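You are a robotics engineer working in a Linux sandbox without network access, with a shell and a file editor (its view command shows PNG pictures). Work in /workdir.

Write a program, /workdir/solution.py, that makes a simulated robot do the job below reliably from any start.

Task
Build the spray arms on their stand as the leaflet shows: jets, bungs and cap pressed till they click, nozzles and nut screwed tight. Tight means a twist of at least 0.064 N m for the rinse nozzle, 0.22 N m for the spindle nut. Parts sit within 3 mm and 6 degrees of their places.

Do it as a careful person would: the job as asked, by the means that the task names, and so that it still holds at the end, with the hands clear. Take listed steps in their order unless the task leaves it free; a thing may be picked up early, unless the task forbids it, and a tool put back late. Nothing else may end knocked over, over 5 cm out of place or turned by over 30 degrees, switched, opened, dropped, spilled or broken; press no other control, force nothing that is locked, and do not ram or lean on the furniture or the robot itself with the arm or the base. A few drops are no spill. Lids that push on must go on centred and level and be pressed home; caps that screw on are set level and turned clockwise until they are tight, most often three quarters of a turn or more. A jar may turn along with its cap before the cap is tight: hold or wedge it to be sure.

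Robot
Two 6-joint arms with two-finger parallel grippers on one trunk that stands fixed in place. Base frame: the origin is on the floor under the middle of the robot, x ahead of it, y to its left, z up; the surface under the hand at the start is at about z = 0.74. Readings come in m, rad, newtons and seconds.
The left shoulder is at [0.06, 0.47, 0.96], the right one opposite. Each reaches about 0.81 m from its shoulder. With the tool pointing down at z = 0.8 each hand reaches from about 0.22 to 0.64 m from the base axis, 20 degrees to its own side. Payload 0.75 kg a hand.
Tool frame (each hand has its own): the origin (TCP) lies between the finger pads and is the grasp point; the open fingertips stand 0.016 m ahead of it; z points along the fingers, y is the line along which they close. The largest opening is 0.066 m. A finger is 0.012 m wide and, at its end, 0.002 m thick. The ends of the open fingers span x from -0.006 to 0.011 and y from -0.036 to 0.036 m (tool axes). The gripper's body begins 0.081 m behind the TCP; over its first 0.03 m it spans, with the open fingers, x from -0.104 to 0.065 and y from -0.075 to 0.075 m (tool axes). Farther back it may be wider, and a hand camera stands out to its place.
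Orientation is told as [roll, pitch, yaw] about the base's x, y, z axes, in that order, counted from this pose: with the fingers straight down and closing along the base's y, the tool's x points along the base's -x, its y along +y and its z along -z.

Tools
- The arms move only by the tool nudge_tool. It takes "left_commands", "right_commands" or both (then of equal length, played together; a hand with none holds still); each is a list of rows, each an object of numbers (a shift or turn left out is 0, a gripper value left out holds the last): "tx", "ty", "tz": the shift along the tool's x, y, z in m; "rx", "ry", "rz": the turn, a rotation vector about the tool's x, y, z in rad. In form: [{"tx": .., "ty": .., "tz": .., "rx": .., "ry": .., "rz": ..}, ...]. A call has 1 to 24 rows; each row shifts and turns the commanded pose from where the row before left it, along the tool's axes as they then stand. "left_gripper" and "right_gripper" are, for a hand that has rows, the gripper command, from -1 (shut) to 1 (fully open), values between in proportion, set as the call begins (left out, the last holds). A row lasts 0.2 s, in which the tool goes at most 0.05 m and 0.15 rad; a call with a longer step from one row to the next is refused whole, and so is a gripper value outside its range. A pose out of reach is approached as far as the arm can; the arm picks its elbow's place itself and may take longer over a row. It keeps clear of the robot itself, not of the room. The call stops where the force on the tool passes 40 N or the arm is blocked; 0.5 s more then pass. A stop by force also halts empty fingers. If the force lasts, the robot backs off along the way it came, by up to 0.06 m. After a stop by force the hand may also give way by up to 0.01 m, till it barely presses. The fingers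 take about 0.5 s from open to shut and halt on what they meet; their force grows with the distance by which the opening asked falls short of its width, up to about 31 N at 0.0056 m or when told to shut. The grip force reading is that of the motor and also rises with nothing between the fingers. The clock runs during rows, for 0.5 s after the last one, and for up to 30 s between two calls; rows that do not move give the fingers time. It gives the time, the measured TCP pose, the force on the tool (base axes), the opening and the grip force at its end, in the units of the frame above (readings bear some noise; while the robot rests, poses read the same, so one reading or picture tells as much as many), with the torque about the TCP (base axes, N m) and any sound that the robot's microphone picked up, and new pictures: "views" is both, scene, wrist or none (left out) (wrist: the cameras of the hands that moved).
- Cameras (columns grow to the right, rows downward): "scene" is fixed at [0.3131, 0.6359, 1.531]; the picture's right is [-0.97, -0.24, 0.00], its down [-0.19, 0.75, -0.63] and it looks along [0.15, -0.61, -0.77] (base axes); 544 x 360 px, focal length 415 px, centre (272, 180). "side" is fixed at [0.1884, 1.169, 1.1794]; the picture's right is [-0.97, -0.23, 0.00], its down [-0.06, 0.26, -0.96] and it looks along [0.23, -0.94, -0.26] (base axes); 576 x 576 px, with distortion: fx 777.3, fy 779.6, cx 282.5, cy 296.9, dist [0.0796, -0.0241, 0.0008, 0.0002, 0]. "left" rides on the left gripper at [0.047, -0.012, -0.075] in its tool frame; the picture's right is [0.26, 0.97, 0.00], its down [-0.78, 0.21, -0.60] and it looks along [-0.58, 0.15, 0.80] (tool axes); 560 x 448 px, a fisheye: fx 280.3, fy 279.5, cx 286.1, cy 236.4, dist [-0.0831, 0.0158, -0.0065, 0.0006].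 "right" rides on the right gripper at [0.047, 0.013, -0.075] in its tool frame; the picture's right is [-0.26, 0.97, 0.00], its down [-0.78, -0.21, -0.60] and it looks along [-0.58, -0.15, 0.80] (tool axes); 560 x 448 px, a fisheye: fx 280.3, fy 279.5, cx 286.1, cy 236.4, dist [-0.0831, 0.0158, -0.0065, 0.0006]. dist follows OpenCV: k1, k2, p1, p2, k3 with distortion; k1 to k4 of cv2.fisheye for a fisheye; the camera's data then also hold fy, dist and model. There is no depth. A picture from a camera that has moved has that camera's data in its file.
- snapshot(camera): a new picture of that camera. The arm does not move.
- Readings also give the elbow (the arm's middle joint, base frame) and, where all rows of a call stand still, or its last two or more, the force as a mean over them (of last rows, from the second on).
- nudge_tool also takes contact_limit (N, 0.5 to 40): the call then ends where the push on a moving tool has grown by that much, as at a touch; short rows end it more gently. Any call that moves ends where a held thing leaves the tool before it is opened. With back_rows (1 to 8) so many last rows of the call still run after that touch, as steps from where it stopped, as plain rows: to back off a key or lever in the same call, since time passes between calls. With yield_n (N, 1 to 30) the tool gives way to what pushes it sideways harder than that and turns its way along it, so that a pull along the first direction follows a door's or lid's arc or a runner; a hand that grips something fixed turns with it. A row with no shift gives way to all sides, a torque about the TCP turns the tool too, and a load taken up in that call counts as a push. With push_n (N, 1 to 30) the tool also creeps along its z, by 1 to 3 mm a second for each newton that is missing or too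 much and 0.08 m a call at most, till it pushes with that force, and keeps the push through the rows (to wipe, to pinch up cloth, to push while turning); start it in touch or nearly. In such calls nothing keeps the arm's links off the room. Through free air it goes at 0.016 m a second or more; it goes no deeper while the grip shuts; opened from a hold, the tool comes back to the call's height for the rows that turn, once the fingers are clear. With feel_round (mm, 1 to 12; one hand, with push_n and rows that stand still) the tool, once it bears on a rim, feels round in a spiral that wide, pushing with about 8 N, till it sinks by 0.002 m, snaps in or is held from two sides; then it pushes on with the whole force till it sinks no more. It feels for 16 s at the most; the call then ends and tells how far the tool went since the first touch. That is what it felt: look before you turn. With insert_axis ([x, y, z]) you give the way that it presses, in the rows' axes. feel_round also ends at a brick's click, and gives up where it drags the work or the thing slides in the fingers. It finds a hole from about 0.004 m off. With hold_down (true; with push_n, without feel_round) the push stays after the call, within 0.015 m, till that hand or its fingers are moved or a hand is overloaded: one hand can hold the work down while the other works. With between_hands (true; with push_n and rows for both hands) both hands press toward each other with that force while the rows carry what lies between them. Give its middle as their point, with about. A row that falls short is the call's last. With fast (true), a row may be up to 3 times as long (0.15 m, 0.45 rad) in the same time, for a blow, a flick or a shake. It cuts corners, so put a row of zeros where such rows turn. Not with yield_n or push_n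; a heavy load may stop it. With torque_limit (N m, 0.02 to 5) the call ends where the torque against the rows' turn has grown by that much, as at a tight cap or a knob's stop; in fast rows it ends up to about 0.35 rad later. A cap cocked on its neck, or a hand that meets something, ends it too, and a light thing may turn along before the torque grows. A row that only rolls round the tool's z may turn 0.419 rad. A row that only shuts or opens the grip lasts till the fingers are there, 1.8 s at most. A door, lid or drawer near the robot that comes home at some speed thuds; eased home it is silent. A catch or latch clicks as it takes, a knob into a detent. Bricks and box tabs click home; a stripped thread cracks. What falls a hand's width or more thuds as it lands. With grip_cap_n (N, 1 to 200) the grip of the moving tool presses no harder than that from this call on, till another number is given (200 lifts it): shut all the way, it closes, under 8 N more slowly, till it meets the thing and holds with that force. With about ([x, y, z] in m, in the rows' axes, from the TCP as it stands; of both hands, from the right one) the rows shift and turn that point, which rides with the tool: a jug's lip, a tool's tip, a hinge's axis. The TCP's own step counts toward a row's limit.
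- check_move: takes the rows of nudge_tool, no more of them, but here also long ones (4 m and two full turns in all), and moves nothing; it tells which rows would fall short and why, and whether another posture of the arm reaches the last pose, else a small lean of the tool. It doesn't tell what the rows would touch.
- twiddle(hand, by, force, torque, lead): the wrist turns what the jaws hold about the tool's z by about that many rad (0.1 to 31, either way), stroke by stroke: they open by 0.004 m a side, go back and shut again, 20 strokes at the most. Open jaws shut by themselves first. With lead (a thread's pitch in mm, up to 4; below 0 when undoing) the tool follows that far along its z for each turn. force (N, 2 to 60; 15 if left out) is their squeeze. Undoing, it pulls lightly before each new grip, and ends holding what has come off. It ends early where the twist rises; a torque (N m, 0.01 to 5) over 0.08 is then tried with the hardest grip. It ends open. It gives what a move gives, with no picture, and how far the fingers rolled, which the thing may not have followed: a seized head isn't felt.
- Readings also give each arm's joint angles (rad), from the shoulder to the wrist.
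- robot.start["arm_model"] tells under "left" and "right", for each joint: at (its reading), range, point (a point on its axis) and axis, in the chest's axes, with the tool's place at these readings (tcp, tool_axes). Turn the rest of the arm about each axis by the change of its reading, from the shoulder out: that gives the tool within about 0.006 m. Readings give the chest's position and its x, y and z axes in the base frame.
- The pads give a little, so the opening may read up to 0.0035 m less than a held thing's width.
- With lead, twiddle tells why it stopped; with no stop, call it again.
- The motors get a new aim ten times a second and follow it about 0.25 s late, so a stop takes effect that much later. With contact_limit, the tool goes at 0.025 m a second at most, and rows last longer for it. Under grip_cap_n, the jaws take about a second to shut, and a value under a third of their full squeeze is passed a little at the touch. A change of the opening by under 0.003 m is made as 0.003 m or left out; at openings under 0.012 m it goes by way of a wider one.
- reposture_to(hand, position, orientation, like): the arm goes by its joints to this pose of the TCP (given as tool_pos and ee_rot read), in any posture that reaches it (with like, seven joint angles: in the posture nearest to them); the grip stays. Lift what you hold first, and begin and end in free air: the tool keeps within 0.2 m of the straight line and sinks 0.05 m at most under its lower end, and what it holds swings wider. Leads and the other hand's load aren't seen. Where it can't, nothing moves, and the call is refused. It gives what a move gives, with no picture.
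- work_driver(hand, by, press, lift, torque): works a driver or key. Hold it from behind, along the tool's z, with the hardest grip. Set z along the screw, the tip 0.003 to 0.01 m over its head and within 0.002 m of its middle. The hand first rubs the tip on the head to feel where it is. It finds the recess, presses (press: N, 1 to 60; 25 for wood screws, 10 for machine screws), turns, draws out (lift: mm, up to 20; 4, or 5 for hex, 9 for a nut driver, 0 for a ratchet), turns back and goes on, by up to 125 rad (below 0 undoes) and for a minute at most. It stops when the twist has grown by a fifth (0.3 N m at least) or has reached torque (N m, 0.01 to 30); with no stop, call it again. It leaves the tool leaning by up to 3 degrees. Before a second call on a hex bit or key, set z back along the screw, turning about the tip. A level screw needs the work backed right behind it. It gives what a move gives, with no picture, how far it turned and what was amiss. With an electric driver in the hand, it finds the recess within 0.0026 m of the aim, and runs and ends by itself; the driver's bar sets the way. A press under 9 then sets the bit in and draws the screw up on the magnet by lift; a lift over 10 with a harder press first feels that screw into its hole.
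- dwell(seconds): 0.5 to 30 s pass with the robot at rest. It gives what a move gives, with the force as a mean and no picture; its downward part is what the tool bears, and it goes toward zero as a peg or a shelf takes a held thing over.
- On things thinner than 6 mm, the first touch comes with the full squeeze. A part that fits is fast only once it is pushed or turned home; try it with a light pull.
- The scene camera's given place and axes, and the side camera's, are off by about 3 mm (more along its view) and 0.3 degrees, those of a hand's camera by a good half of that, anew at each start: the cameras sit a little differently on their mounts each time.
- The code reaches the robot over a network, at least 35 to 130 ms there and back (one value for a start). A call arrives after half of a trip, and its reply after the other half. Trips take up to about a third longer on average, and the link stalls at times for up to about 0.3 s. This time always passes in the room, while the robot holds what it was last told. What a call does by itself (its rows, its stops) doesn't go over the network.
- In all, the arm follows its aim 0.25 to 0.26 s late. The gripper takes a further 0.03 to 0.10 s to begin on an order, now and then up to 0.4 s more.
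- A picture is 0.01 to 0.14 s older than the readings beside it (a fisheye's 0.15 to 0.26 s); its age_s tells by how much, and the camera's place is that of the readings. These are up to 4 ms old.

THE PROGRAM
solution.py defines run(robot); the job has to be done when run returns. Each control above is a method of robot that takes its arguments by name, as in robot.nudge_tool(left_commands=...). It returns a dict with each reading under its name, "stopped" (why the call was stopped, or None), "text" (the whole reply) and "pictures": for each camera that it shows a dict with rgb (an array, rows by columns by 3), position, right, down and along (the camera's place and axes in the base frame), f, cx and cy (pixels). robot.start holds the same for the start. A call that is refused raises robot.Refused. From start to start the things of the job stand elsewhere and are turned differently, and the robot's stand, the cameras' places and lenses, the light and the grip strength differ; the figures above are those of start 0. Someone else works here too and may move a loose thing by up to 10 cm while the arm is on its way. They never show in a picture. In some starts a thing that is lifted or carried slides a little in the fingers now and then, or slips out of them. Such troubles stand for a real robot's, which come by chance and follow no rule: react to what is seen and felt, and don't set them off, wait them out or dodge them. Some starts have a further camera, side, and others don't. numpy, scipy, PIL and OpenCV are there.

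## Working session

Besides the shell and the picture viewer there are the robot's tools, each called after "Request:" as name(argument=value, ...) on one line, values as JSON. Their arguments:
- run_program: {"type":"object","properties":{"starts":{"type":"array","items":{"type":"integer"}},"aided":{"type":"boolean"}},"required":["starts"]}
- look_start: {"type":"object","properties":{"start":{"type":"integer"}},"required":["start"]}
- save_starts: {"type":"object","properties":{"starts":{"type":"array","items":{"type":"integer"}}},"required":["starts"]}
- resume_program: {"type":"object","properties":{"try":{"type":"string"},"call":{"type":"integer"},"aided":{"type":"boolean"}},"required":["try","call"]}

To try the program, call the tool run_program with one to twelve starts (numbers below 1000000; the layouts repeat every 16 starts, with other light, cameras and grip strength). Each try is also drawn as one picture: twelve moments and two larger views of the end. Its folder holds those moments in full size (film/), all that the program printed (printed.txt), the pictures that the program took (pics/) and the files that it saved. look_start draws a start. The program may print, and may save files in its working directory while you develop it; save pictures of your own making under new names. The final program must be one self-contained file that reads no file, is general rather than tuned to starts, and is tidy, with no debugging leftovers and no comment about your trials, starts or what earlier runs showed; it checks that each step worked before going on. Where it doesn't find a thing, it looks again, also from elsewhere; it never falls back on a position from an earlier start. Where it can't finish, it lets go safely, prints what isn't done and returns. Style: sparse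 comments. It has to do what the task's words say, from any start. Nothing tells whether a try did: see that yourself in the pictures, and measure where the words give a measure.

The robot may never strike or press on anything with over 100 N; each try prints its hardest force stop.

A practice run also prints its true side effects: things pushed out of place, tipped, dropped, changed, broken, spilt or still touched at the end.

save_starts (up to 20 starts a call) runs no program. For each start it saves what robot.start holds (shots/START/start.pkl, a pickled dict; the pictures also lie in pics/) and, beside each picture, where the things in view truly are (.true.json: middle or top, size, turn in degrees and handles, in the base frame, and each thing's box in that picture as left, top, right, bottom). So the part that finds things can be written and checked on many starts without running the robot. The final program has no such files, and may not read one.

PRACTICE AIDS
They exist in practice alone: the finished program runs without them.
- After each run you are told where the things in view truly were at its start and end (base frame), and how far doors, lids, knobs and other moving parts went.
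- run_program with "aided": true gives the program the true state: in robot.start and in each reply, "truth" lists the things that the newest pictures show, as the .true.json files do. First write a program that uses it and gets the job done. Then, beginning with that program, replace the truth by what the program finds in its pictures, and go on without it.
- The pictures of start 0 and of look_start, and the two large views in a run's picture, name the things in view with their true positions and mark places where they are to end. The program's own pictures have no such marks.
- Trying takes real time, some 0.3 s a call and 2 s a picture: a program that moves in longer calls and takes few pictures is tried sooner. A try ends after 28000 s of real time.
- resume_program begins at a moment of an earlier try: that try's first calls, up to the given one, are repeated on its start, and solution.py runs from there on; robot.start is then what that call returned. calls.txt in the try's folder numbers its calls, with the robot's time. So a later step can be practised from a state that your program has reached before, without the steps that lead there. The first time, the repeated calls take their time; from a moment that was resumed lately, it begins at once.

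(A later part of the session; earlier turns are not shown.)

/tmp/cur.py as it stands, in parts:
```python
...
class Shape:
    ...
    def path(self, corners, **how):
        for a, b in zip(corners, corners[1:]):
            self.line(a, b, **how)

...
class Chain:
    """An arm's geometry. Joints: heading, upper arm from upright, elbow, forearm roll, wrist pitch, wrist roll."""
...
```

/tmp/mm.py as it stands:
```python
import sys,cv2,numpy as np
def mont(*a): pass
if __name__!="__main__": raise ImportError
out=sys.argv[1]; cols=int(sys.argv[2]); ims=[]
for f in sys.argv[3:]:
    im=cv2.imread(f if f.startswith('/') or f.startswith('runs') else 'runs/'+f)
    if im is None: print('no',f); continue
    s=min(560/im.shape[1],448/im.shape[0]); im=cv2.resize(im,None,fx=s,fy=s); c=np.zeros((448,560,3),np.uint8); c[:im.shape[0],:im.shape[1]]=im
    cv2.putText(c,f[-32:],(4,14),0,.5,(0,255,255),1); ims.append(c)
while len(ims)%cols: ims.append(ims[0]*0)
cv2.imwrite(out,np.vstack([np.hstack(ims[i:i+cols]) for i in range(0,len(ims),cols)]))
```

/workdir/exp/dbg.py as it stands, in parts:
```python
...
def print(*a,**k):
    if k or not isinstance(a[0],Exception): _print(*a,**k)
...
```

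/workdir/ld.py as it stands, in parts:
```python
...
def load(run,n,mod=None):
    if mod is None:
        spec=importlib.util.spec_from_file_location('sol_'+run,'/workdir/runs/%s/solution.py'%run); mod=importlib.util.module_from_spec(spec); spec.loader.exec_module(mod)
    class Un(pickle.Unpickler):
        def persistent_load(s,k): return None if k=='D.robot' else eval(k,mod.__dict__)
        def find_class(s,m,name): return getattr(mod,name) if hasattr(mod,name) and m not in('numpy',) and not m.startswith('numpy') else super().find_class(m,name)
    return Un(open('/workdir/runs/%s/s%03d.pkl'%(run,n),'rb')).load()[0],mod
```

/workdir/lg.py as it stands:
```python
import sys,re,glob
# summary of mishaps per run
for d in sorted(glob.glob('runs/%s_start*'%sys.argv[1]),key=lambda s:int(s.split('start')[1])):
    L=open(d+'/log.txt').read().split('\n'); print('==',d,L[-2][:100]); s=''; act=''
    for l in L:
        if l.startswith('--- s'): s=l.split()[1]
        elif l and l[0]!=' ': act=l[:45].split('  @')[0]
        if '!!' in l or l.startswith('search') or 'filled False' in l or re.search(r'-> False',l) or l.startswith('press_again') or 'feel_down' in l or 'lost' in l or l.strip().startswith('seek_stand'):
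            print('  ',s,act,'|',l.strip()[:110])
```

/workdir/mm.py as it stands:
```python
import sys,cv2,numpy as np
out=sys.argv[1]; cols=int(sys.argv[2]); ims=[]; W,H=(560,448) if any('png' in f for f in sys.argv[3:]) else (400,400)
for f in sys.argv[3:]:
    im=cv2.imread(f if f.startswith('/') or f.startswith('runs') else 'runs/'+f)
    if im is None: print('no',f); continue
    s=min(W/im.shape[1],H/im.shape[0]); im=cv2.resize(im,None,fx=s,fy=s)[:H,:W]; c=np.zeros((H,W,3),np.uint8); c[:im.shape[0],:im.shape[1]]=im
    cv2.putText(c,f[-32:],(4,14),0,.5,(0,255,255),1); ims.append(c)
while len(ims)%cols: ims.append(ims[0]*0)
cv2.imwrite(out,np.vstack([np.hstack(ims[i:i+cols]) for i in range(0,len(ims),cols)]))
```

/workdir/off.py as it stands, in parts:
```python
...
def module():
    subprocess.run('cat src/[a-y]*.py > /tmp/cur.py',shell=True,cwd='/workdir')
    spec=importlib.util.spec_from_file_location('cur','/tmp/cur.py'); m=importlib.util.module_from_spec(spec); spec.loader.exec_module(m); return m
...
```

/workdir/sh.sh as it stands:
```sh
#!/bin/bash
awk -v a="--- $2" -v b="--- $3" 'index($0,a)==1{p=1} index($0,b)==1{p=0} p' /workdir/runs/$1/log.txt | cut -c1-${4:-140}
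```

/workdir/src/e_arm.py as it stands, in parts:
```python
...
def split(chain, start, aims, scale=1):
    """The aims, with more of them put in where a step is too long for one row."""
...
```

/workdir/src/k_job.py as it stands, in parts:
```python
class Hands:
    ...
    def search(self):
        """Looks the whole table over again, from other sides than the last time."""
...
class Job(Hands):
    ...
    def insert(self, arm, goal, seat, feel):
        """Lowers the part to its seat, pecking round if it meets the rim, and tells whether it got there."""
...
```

```bash
cd /workdir; cat off.py | head -60; grep -h 'heard' runs/03[0-4]_start*/log.txt | sed 's/@.*//; s/^ *//' | sort | uniq -c | sort -rn | head -20; grep -n -B14 -A10 'heard pop' runs/032_start15/log.txt | cut -c1-200
```

```text
import json,glob,re,ld,pickle,numpy as np,cv2,importlib.util,subprocess
def module():
    subprocess.run('cat src/[a-y]*.py > /tmp/cur.py',shell=True,cwd='/workdir')
    spec=importlib.util.spec_from_file_location('cur','/tmp/cur.py'); m=importlib.util.module_from_spec(spec); spec.loader.exec_module(m); return m
class Fake:
    def __init__(s,start): s.start=start
def replay(run,n,m=None,after=0):
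    """job at state n whose travel returns the recorded picture nearest to the goal"""
    m=m or module(); job,_=ld.load(run,n,m); st=pickle.load(open('/workdir/shots/0/start.pkl','rb'))
    nominal={s:m.Arm(Fake(st),s).mount for s in('left','right')}; P=[]
    for f in glob.glob(f'/workdir/runs/{run}/pics/*.json'):
        g=re.search(r'/(\d+)_(left|right)',f)
        if g and int(g.group(1))>after:
            d=json.load(open(f)); arm=job.arms[g.group(2)=='right']; q=arm.chain.joints(m.camera_pose(d)@m.inv(nominal[arm.side])); P.append((int(g.group(1)),arm,q,arm.pose_at(q),d,f))
    def eye(p,opening):
        k,arm,q,T,d,f=p; d=dict(d,rgb=cv2.imread(f[:-4]+'png')[:,:,::-1].copy()); arm.q=q; arm.opening=opening; arm.reply={'pictures':{arm.side:d}}; e=arm.eye(); e.k_pic=k; return e
    def travel(arm,goal,opening=None,look=True):
        cost=lambda p:np.linalg.norm(m.gap(p[3],goal)*[1,1,1,.1,.1,.1])+1e-6*p[0]
        p=min((p for p in P if p[1] is arm),key=cost); print('   pic',p[0],'off %.1f'%(cost(p)*1e3)); job.eyes.append(eye(p,opening or arm.opening)); return job.eyes[-1]
    job.travel=travel; job.eyes=[]; job.pic=lambda k,o=.066:eye([p for p in P if p[0]==k][0],o); return job,m
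def nice(m,v): return '%s(%.0f,%.0f,%.0f t%.0f h%.0f tr%d)'%(v.kind.name,*v.middle*1e3,np.arccos(np.clip(v.T[2,2],-1,1))/m.DEG,m.heading(v.T[:3,2])/m.DEG,v.trust)
def draw(m,eye,thing,size=300):
    o=m.apply(m.inv(thing.T),eye.T[:3,3]); P=thing.kind.shape.edges(o)[0]; P=P[~thing.kind.shape.hides(o,P)]; U=eye.project(m.apply(thing.T,P)); c=U.mean(0).astype(int); r=55
    im=np.pad(eye.rgb,((r,r),(r,r),(0,0)))[c[1]:c[1]+2*r,c[0]:c[0]+2*r,::-1]; s=size/2/r; im=cv2.resize(im,(size,size),interpolation=cv2.INTER_CUBIC)
    for uv in U: cv2.circle(im,tuple(np.round((uv-c+r+.5)*s).astype(int).tolist()),1,(0,230,0),-1)
    return im
    269 heard snap stopped None 
      8 heard None stopped stopped in row 7 (left hand): the held thing left the tool; the commanded pose is now the measured one 
      5 heard None stopped stopped in row 5 (left hand): the held thing left the tool; the commanded pose is now the measured one 
      3 heard None stopped stopped in row 3 (right hand): the held thing left the tool; the commanded pose is now the measured one 
      2 heard pop stopped None 
      2 heard None stopped stopped in row 2 (left hand): it sank and bears again, or is held from two sides; the commanded pose is now the measured one 
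      1 heard thud stopped stopped in row 8 (right hand): the held thing left the tool; the commanded pose is now the measured one 
      1 heard thud stopped None 
      1 heard None stopped stopped in row 6 (right hand): the held thing left the tool; the commanded pose is now the measured one 
      1 heard None stopped stopped in row 6 (left hand): the held thing left the tool; the commanded pose is now the measured one 
      1 heard None stopped stopped in row 4 (left hand): the held thing left the tool; the commanded pose is now the measured one 
      1 heard None stopped stopped in row 4 (left hand): the force on the tool passed its limit at 45 N (the readings are from after the stop); the commanded pose is now the measured one 
      1 heard None stopped stopped in row 2 (right hand): it sank and bears again, or is held from two sides; the commanded pose is now the measured one 
160-  grip 5.0 w13.6 g27 F[-2.  2.  1.]
161-  fit#36 check_held 0.90 36 [-1.2  0.2 -1.1  1.2  0.   1.2] 
162-  -> True [520,291,783 y76 t45] cost 3.4
163-place L goal jet x-40 z10  @143 342s
164-  fit#37 check_held 0.88 35 [ 0.9 -0.2 -1.5 -2.1 11.9 -1.9] 
165-  fit#38 fit_stand 0.85 514 [ 0.7  0.1  0.5  7.8 -4.6  0.6 -0.2  0.6 -1.7] [ 0.6  0.5 -0.6  2.8]
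166-  insert L goal jet x-40 z10 [428,-112,781 y84 t0] False  @146 356s
167-    settle [-2.4  0.7 -1.3] [-1.9  0.6 -0.3] [-0.8 -0.5 -0.8]
168-    lead [-0.6  0.2 -6.9] w13.6 g27 F[-3.  6.  2.]
169-    sunk [ 0.9 -0.1  5.9]
170-    worked [0.9 0.8 1. ]
171-    -> True [0.9 0.8 1. ] [419,-108,803 y-197 t-44] w13.6 g26 F[-1.  2.  4.]
172-  heard snap stopped None @152
173-  lead [ 0.2 -0.5 -0.4] w13.6 g27 F[ 0. -2. 21.]
174:  heard pop stopped None @153
175-  lead [ 0.2 -0.6  0.5] w13.6 g27 F[-1. -1.  6.]
176-  grip 23.1 w23.7 g0 F[-2.  4.  5.]
177-  examine L goal jet x-40 z10  @155 371s
178-    fit#39 fit_stand 0.87 407 [ 0.2  0.3  1.3  5.   3.2 -2.6 -0.3  0.2  6.6] [-0.1  0.4 -0.8 -2.7]
179-    fit#40 behold 0.95 20 [-0.  -0.   1.2 -7.1  2.2 -0. ] 
180-    fit#41 behold 0.95 20 [  0.2  -0.4   0.1 -31.5  27.4  -0. ] 
181-    fit#42 fit_stand 0.87 419 [-0.2  0.1  0.9  4.3  0.3 -0.8 -0.1 -0.2  1.2] [-0.2  0.4 -1.1 -1.6]
182-    fit#43 behold 0.95 20 [-0.   0.   1.2 -4.7  2.6 -0. ] 
183-    fit#44 behold 0.95 20 [  0.1  -0.1   0.  -17.1  42.4   0. ] 
184-    fit#45 fit_stand 0.83 473 [-0.5 -0.3 -0.   3.9  2.9  0.9  0.4 -0.5 -3.6] [-0.3  0.9 -1.1  1.4]
```

```bash
cd /workdir; cat > /tmp/a.py <<'EOF'
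import sys; sys.path.insert(0,'/workdir')
import pickle, numpy as np
s=pickle.load(open('shots/0/start.pkl','rb'))
from off import *
m=module()
for side in ('left','right'):
    mod=s['arm_model'][side]
    c=m.Chain(mod,np.array(s['chest position']))
    r=np.array(mod['range'])[c.used]
    print(np.round(np.sort(c.zero[:,None]+c.signs[:,None]*r,1),3).tolist())
EOF
python3 /tmp/a.py
```

```text
[[-3.054, 3.054], [-1.619, 1.418], [-0.161, 2.911], [-3.054, 3.055], [-1.833, 2.199], [-3.055, 3.054]]
[[-3.054, 3.054], [-1.619, 1.418], [-0.161, 2.911], [-3.055, 3.054], [-1.833, 2.199], [-3.053, 3.055]]
```

```bash
cd /workdir; cat > /tmp/h.py <<'EOF'
import glob,re
import numpy as np
for f in sorted(glob.glob('runs/03[234]_start*/log.txt')):
    L=open(f).read().split('--- s003')[0]
    s0=re.search(r'stand stand\((-?\d+),(-?\d+),\d+ t\d+ h(-?\d+)',L)
    pulls=re.findall(r'pull (\w) \[(.*?)\] \[(.*?)\]',L)
    s1=re.findall(r'-> stand\((-?\d+),(-?\d+),\d+ t\d+ h(-?\d+) tr\d\) strain ([\d.]+)',L)
    if not s0 or not s1: continue
    pl=[(a,[round(float(x)) for x in b.split()][:2],round(float(c.split()[2])/17.45)) for a,b,c in pulls]
    print(f[5:-8],s0.groups(),pl,'planned',sum(p[2] for p in pl),'actual',(int(s1[-1][2])-int(s0.group(3))+90)%180-90,'strain',s1[-1][3])
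EOF
python3 /tmp/h.py; python3 lg.py 034 | cut -c1-220 | grep -v start45 | head -70
```

```text
032_start1 ('569', '18', '69') [('L', [-144, -36], 13), ('L', [-24, 24], 5), ('L', [-72, -12], 3), ('L', [-12, 24], 2)] planned 23 actual 23 strain 2.4
032_start10 ('582', '-18', '90') [('R', [-156, 12], -2), ('L', [-36, 48], 7)] planned 5 actual 4 strain 2.9
032_start11 ('495', '-24', '-87') [('R', [-108, 0], -1), ('R', [-48, 12], -9)] planned -10 actual -12 strain 1.2
032_start12 ('537', '-30', '-90') [('R', [-144, 36], -5), ('R', [-60, 24], -3)] planned -8 actual -9 strain 1.3
032_start13 ('515', '-61', '-83') [('R', [-120, 48], -10), ('R', [-60, 12], -11)] planned -21 actual -24 strain 0.9
032_start14 ('483', '-16', '-10') [('R', [-84, 12], 0)] planned 0 actual 0 strain 1.4
032_start15 ('614', '-92', '86') [('R', [-180, 12], 0), ('R', [0, 12], 0)] planned 0 actual -2 strain 4.9
032_start4 ('481', '-86', '34') [('R', [-144, 24], -22)] planned -22 actual -28 strain 1.4
032_start6 ('503', '-14', '-62') [('R', [-120, 60], -18)] planned -18 actual -20 strain 1.6
032_start7 ('471', '-30', '-85') [('R', [-120, 12], -22)] planned -22 actual -26 strain 1.0
032_start8 ('504', '72', '5') [('L', [-108, -48], 6)] planned 6 actual 7 strain 1.1
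032_start9 ('501', '-18', '8') [('R', [-108, 24], -6)] planned -6 actual -7 strain 1.1
033_start1 ('570', '18', '69') [('L', [-144, -36], 13), ('R', [-36, 36], 6)] planned 19 actual 22 strain 2.2
033_start10 ('583', '-17', '-90') [('R', [-156, 24], -4), ('R', [-48, 12], -2), ('L', [-24, 48], 5)] planned -1 actual -1 strain 2.4
033_start11 ('495', '-24', '-87') [('R', [-108, 0], -1), ('R', [-48, 12], -9)] planned -10 actual -12 strain 1.2
033_start12 ('537', '-30', '-90') [('R', [-144, 36], -5), ('R', [-60, 24], -3), ('R', [-108, 24], -2), ('R', [-36, 12], -1)] planned -11 actual -10 strain 1.1
033_start13 ('515', '-60', '-83') [('R', [-120, 48], -10), ('R', [-60, 12], -11)] planned -21 actual -24 strain 0.9
033_start14 ('535', '-50', '-10') [('R', [-144, 48], -4), ('L', [-84, 24], 16), ('L', [-36, 0], 7)] planned 19 actual 24 strain 0.8
033_start15 ('613', '-92', '86') [('R', [-180, 24], -2), ('L', [-12, 12], 2)] planned 0 actual 0 strain 4.9
033_start4 ('482', '-86', '34') [('R', [-144, 24], -22)] planned -22 actual -28 strain 1.4
033_start6 ('503', '-15', '-62') [('R', [-120, 60], -18)] planned -18 actual -20 strain 1.5
033_start7 ('471', '-29', '-85') [('R', [-120, 12], -22)] planned -22 actual -26 strain 1.0
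033_start8 ('504', '72', '5') [('L', [-108, -48], 6)] planned 6 actual 7 strain 1.1
033_start9 ('502', '-18', '8') [('R', [-108, 24], -6)] planned -6 actual -7 strain 1.1
034_start32 ('456', '-42', '-90') [('R', [-108, 36], -21)] planned -21 actual -25 strain 0.7
034_start33 ('594', '-27', '69') [('R', [-144, 36], 3), ('R', [-108, 36], 0), ('R', [-84, 24], 1), ('L', [-72, 12], 2)] planned 6 actual 6 strain 2.5
034_start34 ('472', '30', '85') [('L', [-84, 0], 1)] planned 1 actual 2 strain 1.4
034_start35 ('497', '-65', '6') [('R', [-108, 60], -12)] planned -12 actual -12 strain 1.3
034_start36 ('481', '-86', '34') [('R', [-144, 24], -22)] planned -22 actual -27 strain 1.5
034_start37 ('485', '6', '-5') [('L', [-84, 0], 1)] planned 1 actual 2 strain 1.2
034_start38 ('503', '-14', '-62') [('R', [-120, 60], -18)] planned -18 actual -20 strain 1.5
034_start39 ('471', '-28', '-85') [('R', [-120, 12], -22)] planned -22 actual -25 strain 1.0
034_start40 ('504', '72', '5') [('L', [-108, -48], 6)] planned 6 actual 7 strain 1.2
034_start42 ('583', '-18', '-90') [('R', [-156, 24], -4), ('L', [-48, 36], 9), ('L', [-12, 24], -5)] planned 0 actual 2 strain 2.7
034_start45 ('460', '-49', '-91') [('R', [-108, 24], -20)] planned -20 actual -23 strain 1.0
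034_start46 ('483', '-16', '-10') [('R', [-84, 12], 0)] planned 0 actual 0 strain 1.3
== runs/034_start32 END [] 1509.5
   s004 place L goal wide arm x0 z32 | feel_down   @73 209s
   s006 place L goal jet x72 z10 | !! Trouble something is in the left hand's way
   s014 press_again goal bung x-136 z10 | press_again goal bung x-136 z10  @215 574s
   s016 press_again goal bung x136 z10 | press_again goal bung x136 z10  @244 630s
   s028 place R goal nut x0 z92 | !! Trouble the right arm fell short: stopped in row 8 (right hand): the held thing left the tool; the commande
== runs/034_start33 END [] 1640.7
   s013 press_again goal bung x136 z10 | press_again goal bung x136 z10  @286 601s
   s015 press_again goal bung x-136 z10 | press_again goal bung x-136 z10  @317 661s
== runs/034_start34 END [] 1547.2
   s016 press_again goal bung x136 z10 | press_again goal bung x136 z10  @205 523s
   s018 press_again goal bung x-136 z10 | press_again goal bung x-136 z10  @233 575s
== runs/034_start35 END [] 1377.7
   s009 pick L jet(477,362,747 t90 h-81 tr1) 63 | -> False [479,350,794 y-260 t45] cost 1.8
   s012 press_again goal jet x104 z10 | press_again goal jet x104 z10  @169 402s
   s015 press_again goal bung x-136 z10 | press_again goal bung x-136 z10  @213 500s
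   s017 press_again goal bung x136 z10 | press_again goal bung x136 z10  @243 560s
== runs/034_start36 END [] 1415.0
   s014 press_again goal bung x-136 z10 | press_again goal bung x-136 z10  @218 564s
   s015 place L goal bung x136 z10 | !! Trouble the bung can't be brought to its place in this grip
   s018 press_again goal bung x136 z10 | press_again goal bung x136 z10  @261 662s
== runs/034_start37 END [] 1513.8
   s004 place L goal wide arm x0 z32 | feel_down   @76 207s
   s009 press_again goal jet x72 z10 | press_again goal jet x72 z10  @158 378s
   s017 press_again goal bung x-136 z10 | press_again goal bung x-136 z10  @252 596s
   s019 press_again goal bung x136 z10 | press_again goal bung x136 z10  @282 653s
== runs/034_start38 END [] 1954.8
   s004 place L goal wide arm x0 z32 | -> False [ -0.   -0.7 107.6] [396,10,898 y-82 t0] w31.7 g32 F[-0. -0. -5.]
   s009 press_again goal jet x40 z10 | press_again goal jet x40 z10  @168 408s
   s010 pick L jet(476,401,747 t90 h-7 tr1) 73 | -> False [475,395,792 y-97 t-15] cost 0.4
   s014 place L goal jet x72 z10 | !! Trouble the left arm fell short: stopped in row 5 (left hand): the held thing left the tool; the commanded 
   s019 press_again goal jet x104 z10 | press_again goal jet x104 z10  @238 595s
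   s020 search  | search   @248 612s
   s021 pick L jet(446,392,746 t90 h-35 tr1) 18 | !! Trouble the fingers missed the jet
   s023 pick L jet(448,393,746 t90 h-45 tr2) 18 | !! Trouble the fingers missed the jet
   s025 pick L jet(449,391,746 t90 h-46 tr2) 16 | !! Trouble the fingers missed the jet
   s029 press_again goal bung x136 z10 | press_again goal bung x136 z10  @336 865s
   s031 press_again goal bung x-136 z10 | press_again goal bung x-136 z10  @369 935s
   s045 place R goal cap x0 z111 | !! Trouble the cap can't be brought to its place in this grip
   s047 place R goal cap x0 z111 | !! Trouble the cap can't be brought to its place in this grip
   s049 place R goal cap x0 z111 | !! Trouble the cap can't be brought to its place in this grip
== runs/034_start39 END [] 1379.5
   s014 press_again goal bung x-136 z10 | press_again goal bung x-136 z10  @212 514s
   s016 press_again goal bung x136 z10 | press_again goal bung x136 z10  @243 571s
== runs/034_start40 END [] 1720.1
   s009 pick L jet(436,320,750 t90 h-157 tr1) 10 | -> False [423,313,792 y-157 t-40] cost 1.4
   s019 press_again goal bung x-136 z10 | press_again goal bung x-136 z10  @237 618s
   s020 place L goal bung x136 z10 | !! Trouble something is in the left hand's way
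   s023 press_again goal bung x136 z10 | press_again goal bung x136 z10  @286 721s
   s032 place R goal nozzle x118 z6 | !! Trouble something is in the right hand's way
== runs/034_start42 END [] 1643.6
   s014 press_again goal bung x-136 z10 | press_again goal bung x-136 z10  @235 554s
   s016 press_again goal bung x136 z10 | press_again goal bung x136 z10  @262 607s
   s009 place L goal jet x40 z10 | !! Trouble the left arm fell short: out of reach
   s009 recover  | !! Trouble the left arm fell short: out of reach
   s009 recover  | !! Trouble the left arm fell short: out of reach
   s009 recover  | !! Trouble the left arm fell short: out of reach
   s010 recover  | !! Trouble the left arm fell short: out of reach
   s010 recover  | !! Trouble the left arm fell short: out of reach
   s010 recover  | !! Trouble the left arm fell short: out of reach
   s010 recover  | !! Trouble the left arm fell short: out of reach
   s011 recover  | !! Trouble the left arm fell short: out of reach
   s011 recover  | !! Trouble the left arm fell short: out of reach
   s011 recover  | !! Trouble the left arm fell short: out of reach
   s011 recover  | !! Trouble the left arm fell short: out of reach
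   s012 recover  | !! Trouble the left arm fell short: out of reach
   s012 recover  | !! Trouble the left arm fell short: out of reach
   s012 recover  | !! Trouble the left arm fell short: out of reach
   s012 recover  | !! Trouble the left arm fell short: out of reach
   s013 recover  | !! Trouble the left arm fell short: out of reach
```

```bash
cd /workdir; ./sh.sh 034_start38 s044 s052 190 | head -110
```

```text
--- s044 call 743 t 1680 cpu 136
screw goal nut x0 z92  @743 1680s
  best_stroke  [L,R] nut(397,13,849 t0 h-82 tr1) R  @743 1680s
    -> [L,0,8.2,2.44]
  fit#151 fit_stand 0.87 1106 [ 0.9  0.1  0.1  0.6  7.  -0.4  0.  -0.9 -0.3] [ 0.5  0.4 -0.5 -0.8  0.4 -0.2 -0.4 -7.6]
  settle [-2.1 -0.  -0.5] [-1.7  0.8  0.4] [-0.4  0.3  0.1]
  grip 25.0 w32.1 g32 F[-1.  1.  2.]
  twist 0.040 w32.1 g32 F[-2.  3.  1.] [-0.4  0.2 -0.5]
  twist 0.013 w32.1 g32 F[ 5. -8.  2.] [ 0.2  1.  -0.4]
  twist 0.024 w32.1 g32 F[ 3. -4. -9.] [ 0.7  0.6 -1. ]
  twist 0.011 w31.9 g32 F[  8. -10.  -3.] [ 0.5 -0.2 -1.6]
  grip 46.2 w46.2 g0 F[ 2. -1.  0.]
  settle [-0.  -1.  -0.1]
  grip 25.0 w32.1 g32 F[-3.  4.  3.]
  twist 0.116 w32.1 g32 F[-3.  2.  3.] [ 0.6  0.8 -0. ]
  twist 0.012 w32.1 g33 F[ 4. -5.  1.] [ 0.8 -0.1 -0.5]
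  twist 0.107 w31.9 g32 F[ 7. -9. -0.] [-0.1 -0.1 -1. ]
  twist 0.063 w31.9 g32 F[ 6. -7.  1.] [-0.2  0.6 -1.3]
  grip 46.2 w46.0 g0 F[ 0.  1. -1.]
  settle [ 1.  -0.4  0.7] ok
  grip 25.0 w32.1 g33 F[ 1. -2. -1.]
  twist 0.040 w32.1 g33 F[-2.  3.  1.] [ 0.7  0.8 -1.2]
  twist 0.031 w31.9 g33 F[ 7. -9.  3.] [ 0.5 -0.1 -1.5]
  twist 0.002 w31.9 g32 F[ 6. -7.  0.] [-0.3 -0.3 -1.7]
  twist 0.043 w31.9 g33 F[ 4. -7.  0.] [-0.5  0.5 -2.3]
  grip 46.2 w46.0 g0 F[ 2. -2. -0.]
  settle [ 0.4 -0.4  0.4] ok
  grip 25.0 w32.1 g33 F[ 2. -3. -2.]
  twist 0.067 w32.1 g33 F[-3.  4.  2.] [ 0.3  0.6 -0.4]
  twist 0.036 w31.9 g32 F[  7. -10.   4.] [ 0.6  0.3 -0.8]
  twist 0.040 w31.9 g32 F[  7. -10.   0.] [ 0.   0.1 -1.3]
  twist 0.021 w31.9 g32 F[ 4. -7.  1.] [-0.1  0.5 -1.7]
  grip 46.2 w46.0 g0 F[ 0. -2.  1.]
  settle [ 0.9 -0.3 -0.7] ok
  grip 25.0 w31.9 g33 F[ 6. -6. -0.]
  twist 0.030 w31.9 g32 F[-3.  4.  4.] [0.2 0.5 0.6]
  twist 0.075 w31.9 g33 F[ 3. -5.  2.] [0.3 0.1 0.3]
  twist 0.045 w31.9 g32 F[ 6. -8.  0.] [-0.1  0.  -0.3]
  twist 0.022 w31.9 g33 F[ 4. -8.  1.] [-0.3  0.3 -0.7]
  grip 46.2 w46.0 g0 F[ 2. -2.  0.]
  settle [ 0.8 -0.3 -0.5] ok
  grip 25.0 w31.9 g33 F[-1.  0. -5.]
  twist 0.036 w31.9 g33 F[-5.  7.  3.] [0.3 0.5 0.2]
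  twist 0.010 w31.9 g33 F[ 2. -3.  1.] [ 0.4  0.1 -0.2]
  twist 0.045 w31.9 g33 F[ 6. -7.  0.] [-0.3 -0.1 -0.7]
  twist 0.010 w31.9 g32 F[ 5. -8.  0.] [-0.3  0.3 -1. ]
  grip 46.2 w46.0 g0 F[ 2. -2. -0.]
  settle [0.3 0.1 0.1] ok
  grip 25.0 w31.9 g32 F[ 4. -5. -0.]
  twist 0.000 w31.9 g33 F[-4.  4.  2.] [-0.3  0.2 -0.6]
  twist 0.076 w31.9 g33 F[ 0. -1.  5.] [-0.1  0.6 -0.9]
  twist 0.561 w31.9 g33 F[ 0. -1.  1.] [-0.   0.5 -1. ]
  grip 46.2 w46.0 g0 F[ 3. -4. -1.]
  examine L goal nut x0 z92  @798 1807s
    fit#152 fit_stand 0.88 776 [ 0.2 -0.2  0.6 -1.7  3.3  0.4 -0.2 -0.2 -0.1] [ 0.5  0.2 -0.5 -1.6  0.6 -0.2 -0.5 -7.1]
    fit#153 behold 0.71 63 [ -0.1   0.1  -0.4  -4.1 -24.   -0. ] 
    => filled True done True proud 0.0 []
--- s045 call 799 t 1809 cpu 139
pick R cap(549,-272,751 t0 h-0 tr1) 1  @799 1809s
  fit#154 pick 0.79 61 [-0.5 -1.3 -0.1 -1.4 -1.4 -0. ] 
  settle [ 1.5 -1.   1.2] [ 0.9 -1.3  0.5] [ 0.2 -0.5  0.2]
  grip 14.4 w16.8 g13 F[-3. -2.  1.]
  fit#155 check_held 0.64 27 [ 0.2 -0.2 -1.1  3.   5.9 -0.3] 
  fit#156 check_held 0.76 24 [   5.3    1.2   -9.7   35.9 -436.3    4.4] 
  -> True [551,-271,792 y20 t5] cost 0.4
place R goal cap x0 z111  @806 1826s
  !! Trouble the cap can't be brought to its place in this grip
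recover   @806 1826s
  set_down R [78]  @808 1828s
    fit#157 check_held 0.78 27 [ 0.1  0.2 -0.4  2.4 -4.7  1. ] 
    settle [-1.3 -0.2 -1.5] [-0.4 -0.3 -1.2]
    grip 26.3 w26.9 g0 F[-2. -1.  5.]
--- s046 call 813 t 1839 cpu 143
inspect cap(376,-332,752 t0 h0 tr0)  @813 1839s
  -> [cap(376,-334,752 t0 h-0 tr2)] 
--- s047 call 815 t 1847 cpu 144
pick R cap(376,-334,752 t0 h-0 tr2) 1  @815 1847s
  fit#158 pick 0.78 58 [-0.1 -0.1 -0.6 -2.6  2.7 -0. ] 
  settle [-0.3 -2.7 -0.5] [-1.5 -0.2 -0.4] [0.7 0.6 0. ]
  grip 14.4 w17.2 g14 F[-2. -0.  1.]
  fit#159 check_held 0.54 25 [ 0.1 -0.1 -0.4  0.   2.8  0. ] 
  fit#160 check_held 0.76 25 [   5.3    1.2   -8.5   33.1 -448.5    0.7] 
  -> True [379,-332,793 y20 t5] cost 0.2
place R goal cap x0 z111  @821 1860s
  !! Trouble the cap can't be brought to its place in this grip
recover   @821 1860s
  set_down R [78]  @823 1862s
    fit#161 check_held 0.75 23 [ 0.3  0.2 -0.6  2.2 -1.6  0.9] 
    settle [ 0.2  0.3 -2.7] [-0.8 -0.3 -2.2]
    grip 26.7 w27.3 g0 F[-3. -2.  4.]
--- s048 call 828 t 1874 cpu 147
inspect cap(416,-316,752 t0 h0 tr0)  @828 1874s
  -> [cap(417,-318,752 t0 h-0 tr2)] 
--- s049 call 830 t 1882 cpu 148
pick R cap(417,-318,752 t0 h-0 tr2) 1  @830 1882s
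  fit#162 pick 0.76 58 [ 0.2 -0.2 -0.6 -2.   0.9 -0. ] 
  settle [ 0.2 -0.8  0.3]
  grip 14.4 w17.0 g13 F[-0. -1.  1.]
  fit#163 check_held 0.58 26 [ 0.3 -0.2 -1.2  0.7  6.1 -0.1] 
  fit#164 check_held 0.77 25 [   5.5    1.1  -10.1   34.8 -435.9    4.6] 
  -> True [420,-316,792 y20 t5] cost 0.2
place R goal cap x0 z111  @834 1892s
  !! Trouble the cap can't be brought to its place in this grip
recover   @834 1892s
  set_down R [78]  @836 1894s
    fit#165 check_held 0.76 25 [ 0.   0.2 -0.3  2.8 -2.9  1.2] 
    settle [-2.  -1.2 -2.6] [ 0.5 -1.2 -1.3]
    grip 26.3 w26.9 g0 F[-0.  0.  0.]
--- s050 call 842 t 1912 cpu 153
inspect cap(344,-60,754 t0 h0 tr0)  @842 1912s
```

```bash
cd /workdir; ./sh.sh 034_start38 s014 s016 190 | head -40; ./sh.sh 034_start38 s020 s028 190 | head -70
```

```text
--- s014 call 195 t 483 cpu 64
pick L jet(374,333,750 t90 h60 tr2) 64  @195 483s
  fit#48 pick 0.93 66 [ -0.5  -0.6  -0.9 -12.6   7.4   2. ] 
  settle [ 0.3  0.2 -0.1]
  grip 5.0 w13.4 g27 F[-3.  0.  6.]
  fit#49 check_held 0.56 24 [-2.2 -0.4 -0.3 -1.  -3.9 -1. ] 
  fit#50 check_held 0.82 36 [ -6.2   0.1   6.8  17.4 -32.4  15.2] 
  -> True [378,343,790 y-121 t50] cost 2.1
place L goal jet x72 z10  @200 497s
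  heard None stopped stopped in row 5 (left hand): the held thing left the tool; the commanded pose is now the measured one @201
  !! Trouble the left arm fell short: stopped in row 5 (left hand): the held thing left the tool; the commanded pose is now the measured one
recover   @202 500s
--- s015 call 204 t 501 cpu 65
inspect jet(367,326,752 t92 h58 tr0)  @204 501s
  -> [jet(395,257,751 t90 h81 tr2)] 
--- s020 call 248 t 612 cpu 75
search   @248 612s
  stand stand(396,13,743 t0 h-82 tr1) trays [tray(491,-281,742 t0 h-0 tr1),tray(489,281,742 t0 h-0 tr1)]
  narrow arm(489,-337,749 t1 h-0 tr1) jet(446,392,746 t90 h-35 tr1) nozzle(391,-390,748 t0 h-0 tr1) nozzle(389,-219,756 t0 h-0 tr1) nozzle(399,-298,752 t0 h-0 tr1) nozzle(560,-396,750 t0 h-0
--- s021 call 269 t 691 cpu 89
pick L jet(446,392,746 t90 h-35 tr1) 18  @269 691s
  fit#63 pick 0.80 62 [-0.6  0.5 -0.2  1.1  1.6  2.5] 
  settle [-0.9  0.5 -1.4] [-0.4  0.7 -1.4] [-0.4  0.6 -1.3] [ 0.1 -0.1 -1.3]
  grip 5.0 w20.4 g33 F[-7.  1. 10.]
  !! Trouble the fingers missed the jet
recover   @275 722s
  grip 29.7 w30.0 g0 F[ 1.  1. -0.]
--- s022 call 278 t 725 cpu 91
inspect jet(445,392,746 t90 h-35 tr0)  @278 725s
  -> [jet(448,393,746 t90 h-45 tr2)] 
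--- s023 call 280 t 734 cpu 92
pick L jet(448,393,746 t90 h-45 tr2) 18  @280 734s
  fit#64 pick 0.83 63 [-0.1  0.4 -0.4  2.   2.   3.1] 
  settle [-1.5 -0.9 -1.6] [ 0.1  0.4 -1.3] [ 0.6  0.9 -1.2] [ 0.5  1.  -1.3]
  grip 5.0 w19.9 g33 F[-7.  0. 12.]
  !! Trouble the fingers missed the jet
recover   @286 752s
  grip 29.4 w30.0 g0 F[-1.  0.  0.]
--- s024 call 289 t 755 cpu 94
inspect jet(448,393,746 t90 h-45 tr0)  @289 755s
  -> [jet(449,391,746 t90 h-46 tr2)] 
--- s025 call 291 t 762 cpu 95
pick L jet(449,391,746 t90 h-46 tr2) 16  @291 762s
  fit#65 pick 0.90 67 [ 0.1  0.3 -0.5 -8.5 -8.2 14.5] 
  settle [-0.2  0.5 -2.2] [-0.1  0.6 -2.4] [-0.2  0.7 -2.2] [ 0.   0.7 -2.2]
  grip 5.0 w8.4 g19 F[-8. -2. 16.]
  !! Trouble the fingers missed the jet
recover   @297 777s
  grip 17.7 w18.3 g0 F[-1.  1.  0.]
--- s026 call 300 t 780 cpu 97
inspect jet(449,391,746 t90 h-45 tr0)  @300 780s
  -> [jet(385,427,746 t90 h90 tr2)] 
--- s027 call 302 t 786 cpu 100
pick L jet(385,427,746 t90 h90 tr2) 65  @302 786s
  fit#66 pick 0.92 66 [-0.8 -1.7 -0.2  4.8  0.  -2.8] 
  settle [ 0.5 -0.4 -0.1]
  grip 5.0 w13.7 g25 F[-3. -2.  3.]
  fit#67 check_held 0.91 40 [ -1.1   0.1  -1.2   0.8 -44.6   0.6] 
  -> True [383,439,785 y-90 t55] cost 2.6
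place L goal jet x72 z10  @307 804s
  fit#68 check_held 0.91 40 [-0.1  0.   0.5  0.  46.9  0. ] 
  fit#69 fit_stand 0.87 485 [-0.1 -0.1  0.1  0.6  2.1  1.1 -0.1  0.1 -2.4] [-0.5  0.  -0.5  3.1]
  insert L goal jet x72 z10 [406,-58,781 y-82 t0] False  @309 813s
    settle [-1.9  1.2 -0.7] [-0.7 -0.3 -1.7] [-1.1  0.5  0.2]
    lead [-0.5  0.6 -6.5] w13.7 g25 F[-2.  4.  1.]
    sunk [-0.1  0.6  5.2]
    worked [ 0.1 -0.8  0.3]
    -> True [ 0.1 -0.8  0.3] [397,-59,806 y-173 t-35] w13.7 g25 F[-2.  0. 10.]
  heard snap stopped None @315
  lead [ 0.1 -0.1 -1.1] w13.7 g25 F[-1.  2. 18.]
  lead [-0.2  0.   0.2] w13.7 g25 F[-2.  5.  4.]
  grip 23.2 w23.5 g0 F[ 2. -3. -0.]
  examine L goal jet x72 z10  @318 827s
    fit#70 fit_stand 0.86 489 [ 0.1 -0.2 -1.   2.2  3.4 -0.4 -0.2 -0.   1. ] [-0.4 -0.  -0.9 -5.1]
    fit#71 behold 0.87 52 [ 0.  -0.  -0.3  0.4 -0.4 -0. ] 
    => filled True done True proud 0.0 [([406.0, -57.0, 793.0], 0, 131.0)]
```

```bash
cd /workdir; ./sh.sh 034_start38 s050 s054 190 | head -40; ls runs/034_start38/f15[5-9]* runs/034_start38/f16*; grep -h -A7 'pick . cap' runs/03[34]_start*/log.txt | grep -E 'check_held' | cut -c1-100 | head -50; ls runs/034_start38/pics | tail -30 | tr '\n' ' '
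```

```text
--- s050 call 842 t 1912 cpu 153
inspect cap(344,-60,754 t0 h0 tr0)  @842 1912s
  -> [cap(344,-61,755 t0 h0 tr2)] 
--- s051 call 844 t 1921 cpu 154
pick R cap(344,-61,755 t0 h0 tr2) 3  @844 1921s
  fit#166 pick 0.84 72 [-0.1  0.1  0.2  5.5 -5.7  0. ] 
  settle [-1.3 -0.6 -0.5] [ 0.  -0.2 -0.4]
  grip 14.4 w17.2 g14 F[ 0. -1.  0.]
  fit#167 check_held 0.75 41 [ 0.3 -0.1 -0.9 -0.7 -4.6  0.2] 
  -> True [345,-60,798 y70 t15] cost 0.3
place R goal cap x0 z111  @849 1932s
  fit#168 check_held 0.81 42 [-0.2 -0.   0.7 -1.5 12.2  0.4] 
  fit#169 fit_stand 0.89 840 [-0.2 -0.4  1.1 -4.4 -5.8  0.6 -0.4  0.3 -0.7] [ 0.4  0.3 -0.7 -2.6  0.5 -0.1 -0.5 -7.6]
  insert R goal cap x0 z111 [395,14,850 y-82 t0] False  @850 1936s
    settle [ 0.4 -0.4 -0.2]
    lead [  0.5  -0.  -10.3] w17.2 g15 F[-3. -4. -1.]
    sunk [-0.2  0.2  3.9]
    -> True [-0.1 -0.2  2.2] [395,15,872 y-242 t16] w17.2 g14 F[5. 7. 1.]
  lead [ 0.1 -0.2 -0.3] w17.2 g14 F[2. 2. 5.]
  lead [-0.3 -0.4 -0.1] w17.2 g15 F[2. 4. 6.]
  heard snap stopped None @856
  lead [ 0.4  0.2 -0.9] w17.2 g14 F[6. 7. 9.]
  lead [-0.2  0.  -0. ] w17.2 g14 F[ 3.  4. -8.]
  grip 26.7 w27.3 g0 F[-1. -1. -1.]
  examine R goal cap x0 z111  @859 1948s
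    fit#170 fit_stand 0.88 1133 [-0.2  0.   1.1 -4.5 -6.5  0.2  0.   0.2  0.3] [ 0.3  0.3 -0.7 -1.2  0.6  0.1 -0.5 -8.8]
    fit#171 behold 0.87 73 [-0.1  0.1  0.4  4.1 -4.8 -0. ] 
    => filled True done True proud 0.0 []
--- s052 call 860 t 1949 cpu 158
END [] 1954.8
runs/034_start38/f155_check_held.jpg
runs/034_start38/f159_check_held.jpg
runs/034_start38/f163_check_held.jpg
  fit#142 check_held 0.70 27 [ 0.5 -0.1 -0.4  2.3  3.6 -0. ] 
  fit#143 check_held 0.60 22 [   4.7    0.9   -8.4   32.1 -308.6    6.2] 
  fit#151 check_held 0.79 31 [ 0.1 -0.1 -0.5  0.5  4.6 -0. ] 
  fit#152 check_held 0.67 28 [ 0.1 -0.1 -0.2  1.4 10.6 -0. ] 
  fit#135 check_held 0.73 28 [ 0.3 -0.1 -1.  -0.7  3.   0. ] 
  fit#136 check_held 0.54 22 [ 0.2 -0.  -0.3  1.1  3.7 -0. ] 
  fit#141 check_held 0.76 33 [ 0.6 -0.1 -1.3 -0.7  1.2 -0.3] 
  fit#142 check_held 0.69 27 [ 0.3  0.1 -0.6  1.9 -9.8  0.7] 
  fit#147 check_held 0.72 29 [ 0.2 -0.2 -2.5  4.6  2.5 -0. ] 
  fit#148 check_held 0.68 27 [ 0.5 -0.  -0.8  3.5 20.9 -0. ] 
  fit#150 check_held 0.70 27 [ 0.6 -0.1 -2.9  4.6  0.9  0. ] 
  fit#151 check_held 0.67 23 [   5.1    0.8  -10.8   28.6 -311.9    4.1] 
  fit#158 check_held 0.69 28 [ 1.5 -0.2 -2.  -1.   8.7  0.1] 
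  fit#159 check_held 0.57 24 [   5.     0.6   -8.3   18.4 -254.3    1.4] 
  fit#142 check_held 0.65 25 [ 0.5 -0.1 -0.3  0.9 10.6 -0. ] 
  fit#143 check_held 0.51 25 [   4.1    0.4   -5.7   -2.9 -297.9   -0.1] 
  fit#145 check_held 0.59 28 [-0.1 -0.3 -0.6 -1.1  7.2  0.2] 
  fit#146 check_held 0.47 20 [   4.1    0.2   -5.8   -8.8 -390.4   -1.6] 
  fit#146 check_held 0.75 31 [ 0.7 -0.1 -0.4 -0.3 11.3  0. ] 
  fit#147 check_held 0.63 23 [ 0.3  0.1 -0.5  0.9  2.1 -0. ] 
  fit#141 check_held 0.63 28 [-0.6 -0.  -1.8 -0.8  9.7  0.1] 
  fit#142 check_held 0.58 19 [  -0.1    0.4    1.6   21.8 -505.5    1.8] 
  fit#151 check_held 0.63 32 [-0.3 -0.1 -1.7  0.1  6.3 -0. ] 
  fit#152 check_held 0.60 19 [   0.5    0.3    2.    22.3 -550.6    2.4] 
  fit#140 check_held 0.68 28 [ 0.3 -0.2 -0.9 -1.5 10.5 -0. ] 
  fit#141 check_held 0.58 29 [   3.4    0.6   -6.5   13.8 -215.9    2.5] 
  fit#142 check_held 0.71 28 [ 0.  -0.  -2.2  4.9  0.8  0. ] 
  fit#143 check_held 0.57 23 [ 0.6  0.  -0.9  2.6 -0.2 -0. ] 
  fit#148 check_held 0.59 29 [ 0.4 -0.1 -1.2  0.7  6.9 -0.1] 
  fit#149 check_held 0.49 20 [   1.8   -0.1   -0.    17.2 -442.9    2.1] 
  fit#155 check_held 0.64 27 [ 0.2 -0.2 -1.1  3.   5.9 -0.3] 
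  fit#156 check_held 0.76 24 [   5.3    1.2   -9.7   35.9 -436.3    4.4] 
  fit#159 check_held 0.54 25 [ 0.1 -0.1 -0.4  0.   2.8  0. ] 
  fit#160 check_held 0.76 25 [   5.3    1.2   -8.5   33.1 -448.5    0.7] 
  fit#163 check_held 0.58 26 [ 0.3 -0.2 -1.2  0.7  6.1 -0.1] 
  fit#164 check_held 0.77 25 [   5.5    1.1  -10.1   34.8 -435.9    4.6] 
  fit#167 check_held 0.75 41 [ 0.3 -0.1 -0.9 -0.7 -4.6  0.2] 
  fit#168 check_held 0.81 42 [-0.2 -0.   0.7 -1.5 12.2  0.4] 
  fit#145 check_held 0.78 33 [ 0.9 -0.2 -0.  -0.1  8.1 -0. ] 
  fit#146 check_held 0.67 28 [ 0.2  0.  -0.4  1.4 14.2 -0. ] 
  fit#156 check_held 0.69 32 [-0.4 -0.1 -1.5 -3.8 21.2  0.7] 
  fit#157 check_held 0.68 23 [   0.2    0.4    2.7   15.4 -529.6    0.3] 
  fit#146 check_held 0.81 39 [ 0.5 -0.1 -0.5 -0.2 11.4  0. ] 
  fit#147 check_held 0.79 35 [  0.3   0.1  -0.9  -2.  -12.3   0.6] 
  fit#141 check_held 0.76 42 [-0.2 -0.2 -0.1 -2.3  2.7 -0.4] 
  fit#142 check_held 0.67 31 [ 0.4  0.1 -0.7 -0.2 13.3 -0. ] 
877_right.json 877_right.png 879_right.json 879_right.png 884_right.json 884_right.png 887_right.json 887_right.png 892_right.json 892_right.png 893_right.json 893_right.png 894_right.json 894_right.png 897_right.json 897_right.png 901_right.json 901_right.png 906_right.json 906_right.png 907_right.json 907_right.png 908_right.json 908_right.png 912_right.json 912_right.png 913_right.json 913_right.png 924_right.json 924_right.png 
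```

```bash
cd /workdir; python3 mm.py v/m1.png 3 034_start38/f155_check_held.jpg 034_start38/f159_check_held.jpg 034_start38/f163_check_held.jpg 034_start38/f171_behold.jpg 034_start38/f153_behold.jpg 034_start38/pics/924_right.png; ls runs/034_start38/pics | grep png | tail -22 | tr '\n' ' '
```

```text
804_right.png 807_left.png 861_left.png 863_right.png 868_right.png 871_right.png 876_right.png 877_right.png 879_right.png 884_right.png 887_right.png 892_right.png 893_right.png 894_right.png 897_right.png 901_right.png 906_right.png 907_right.png 908_right.png 912_right.png 913_right.png 924_right.png 
```

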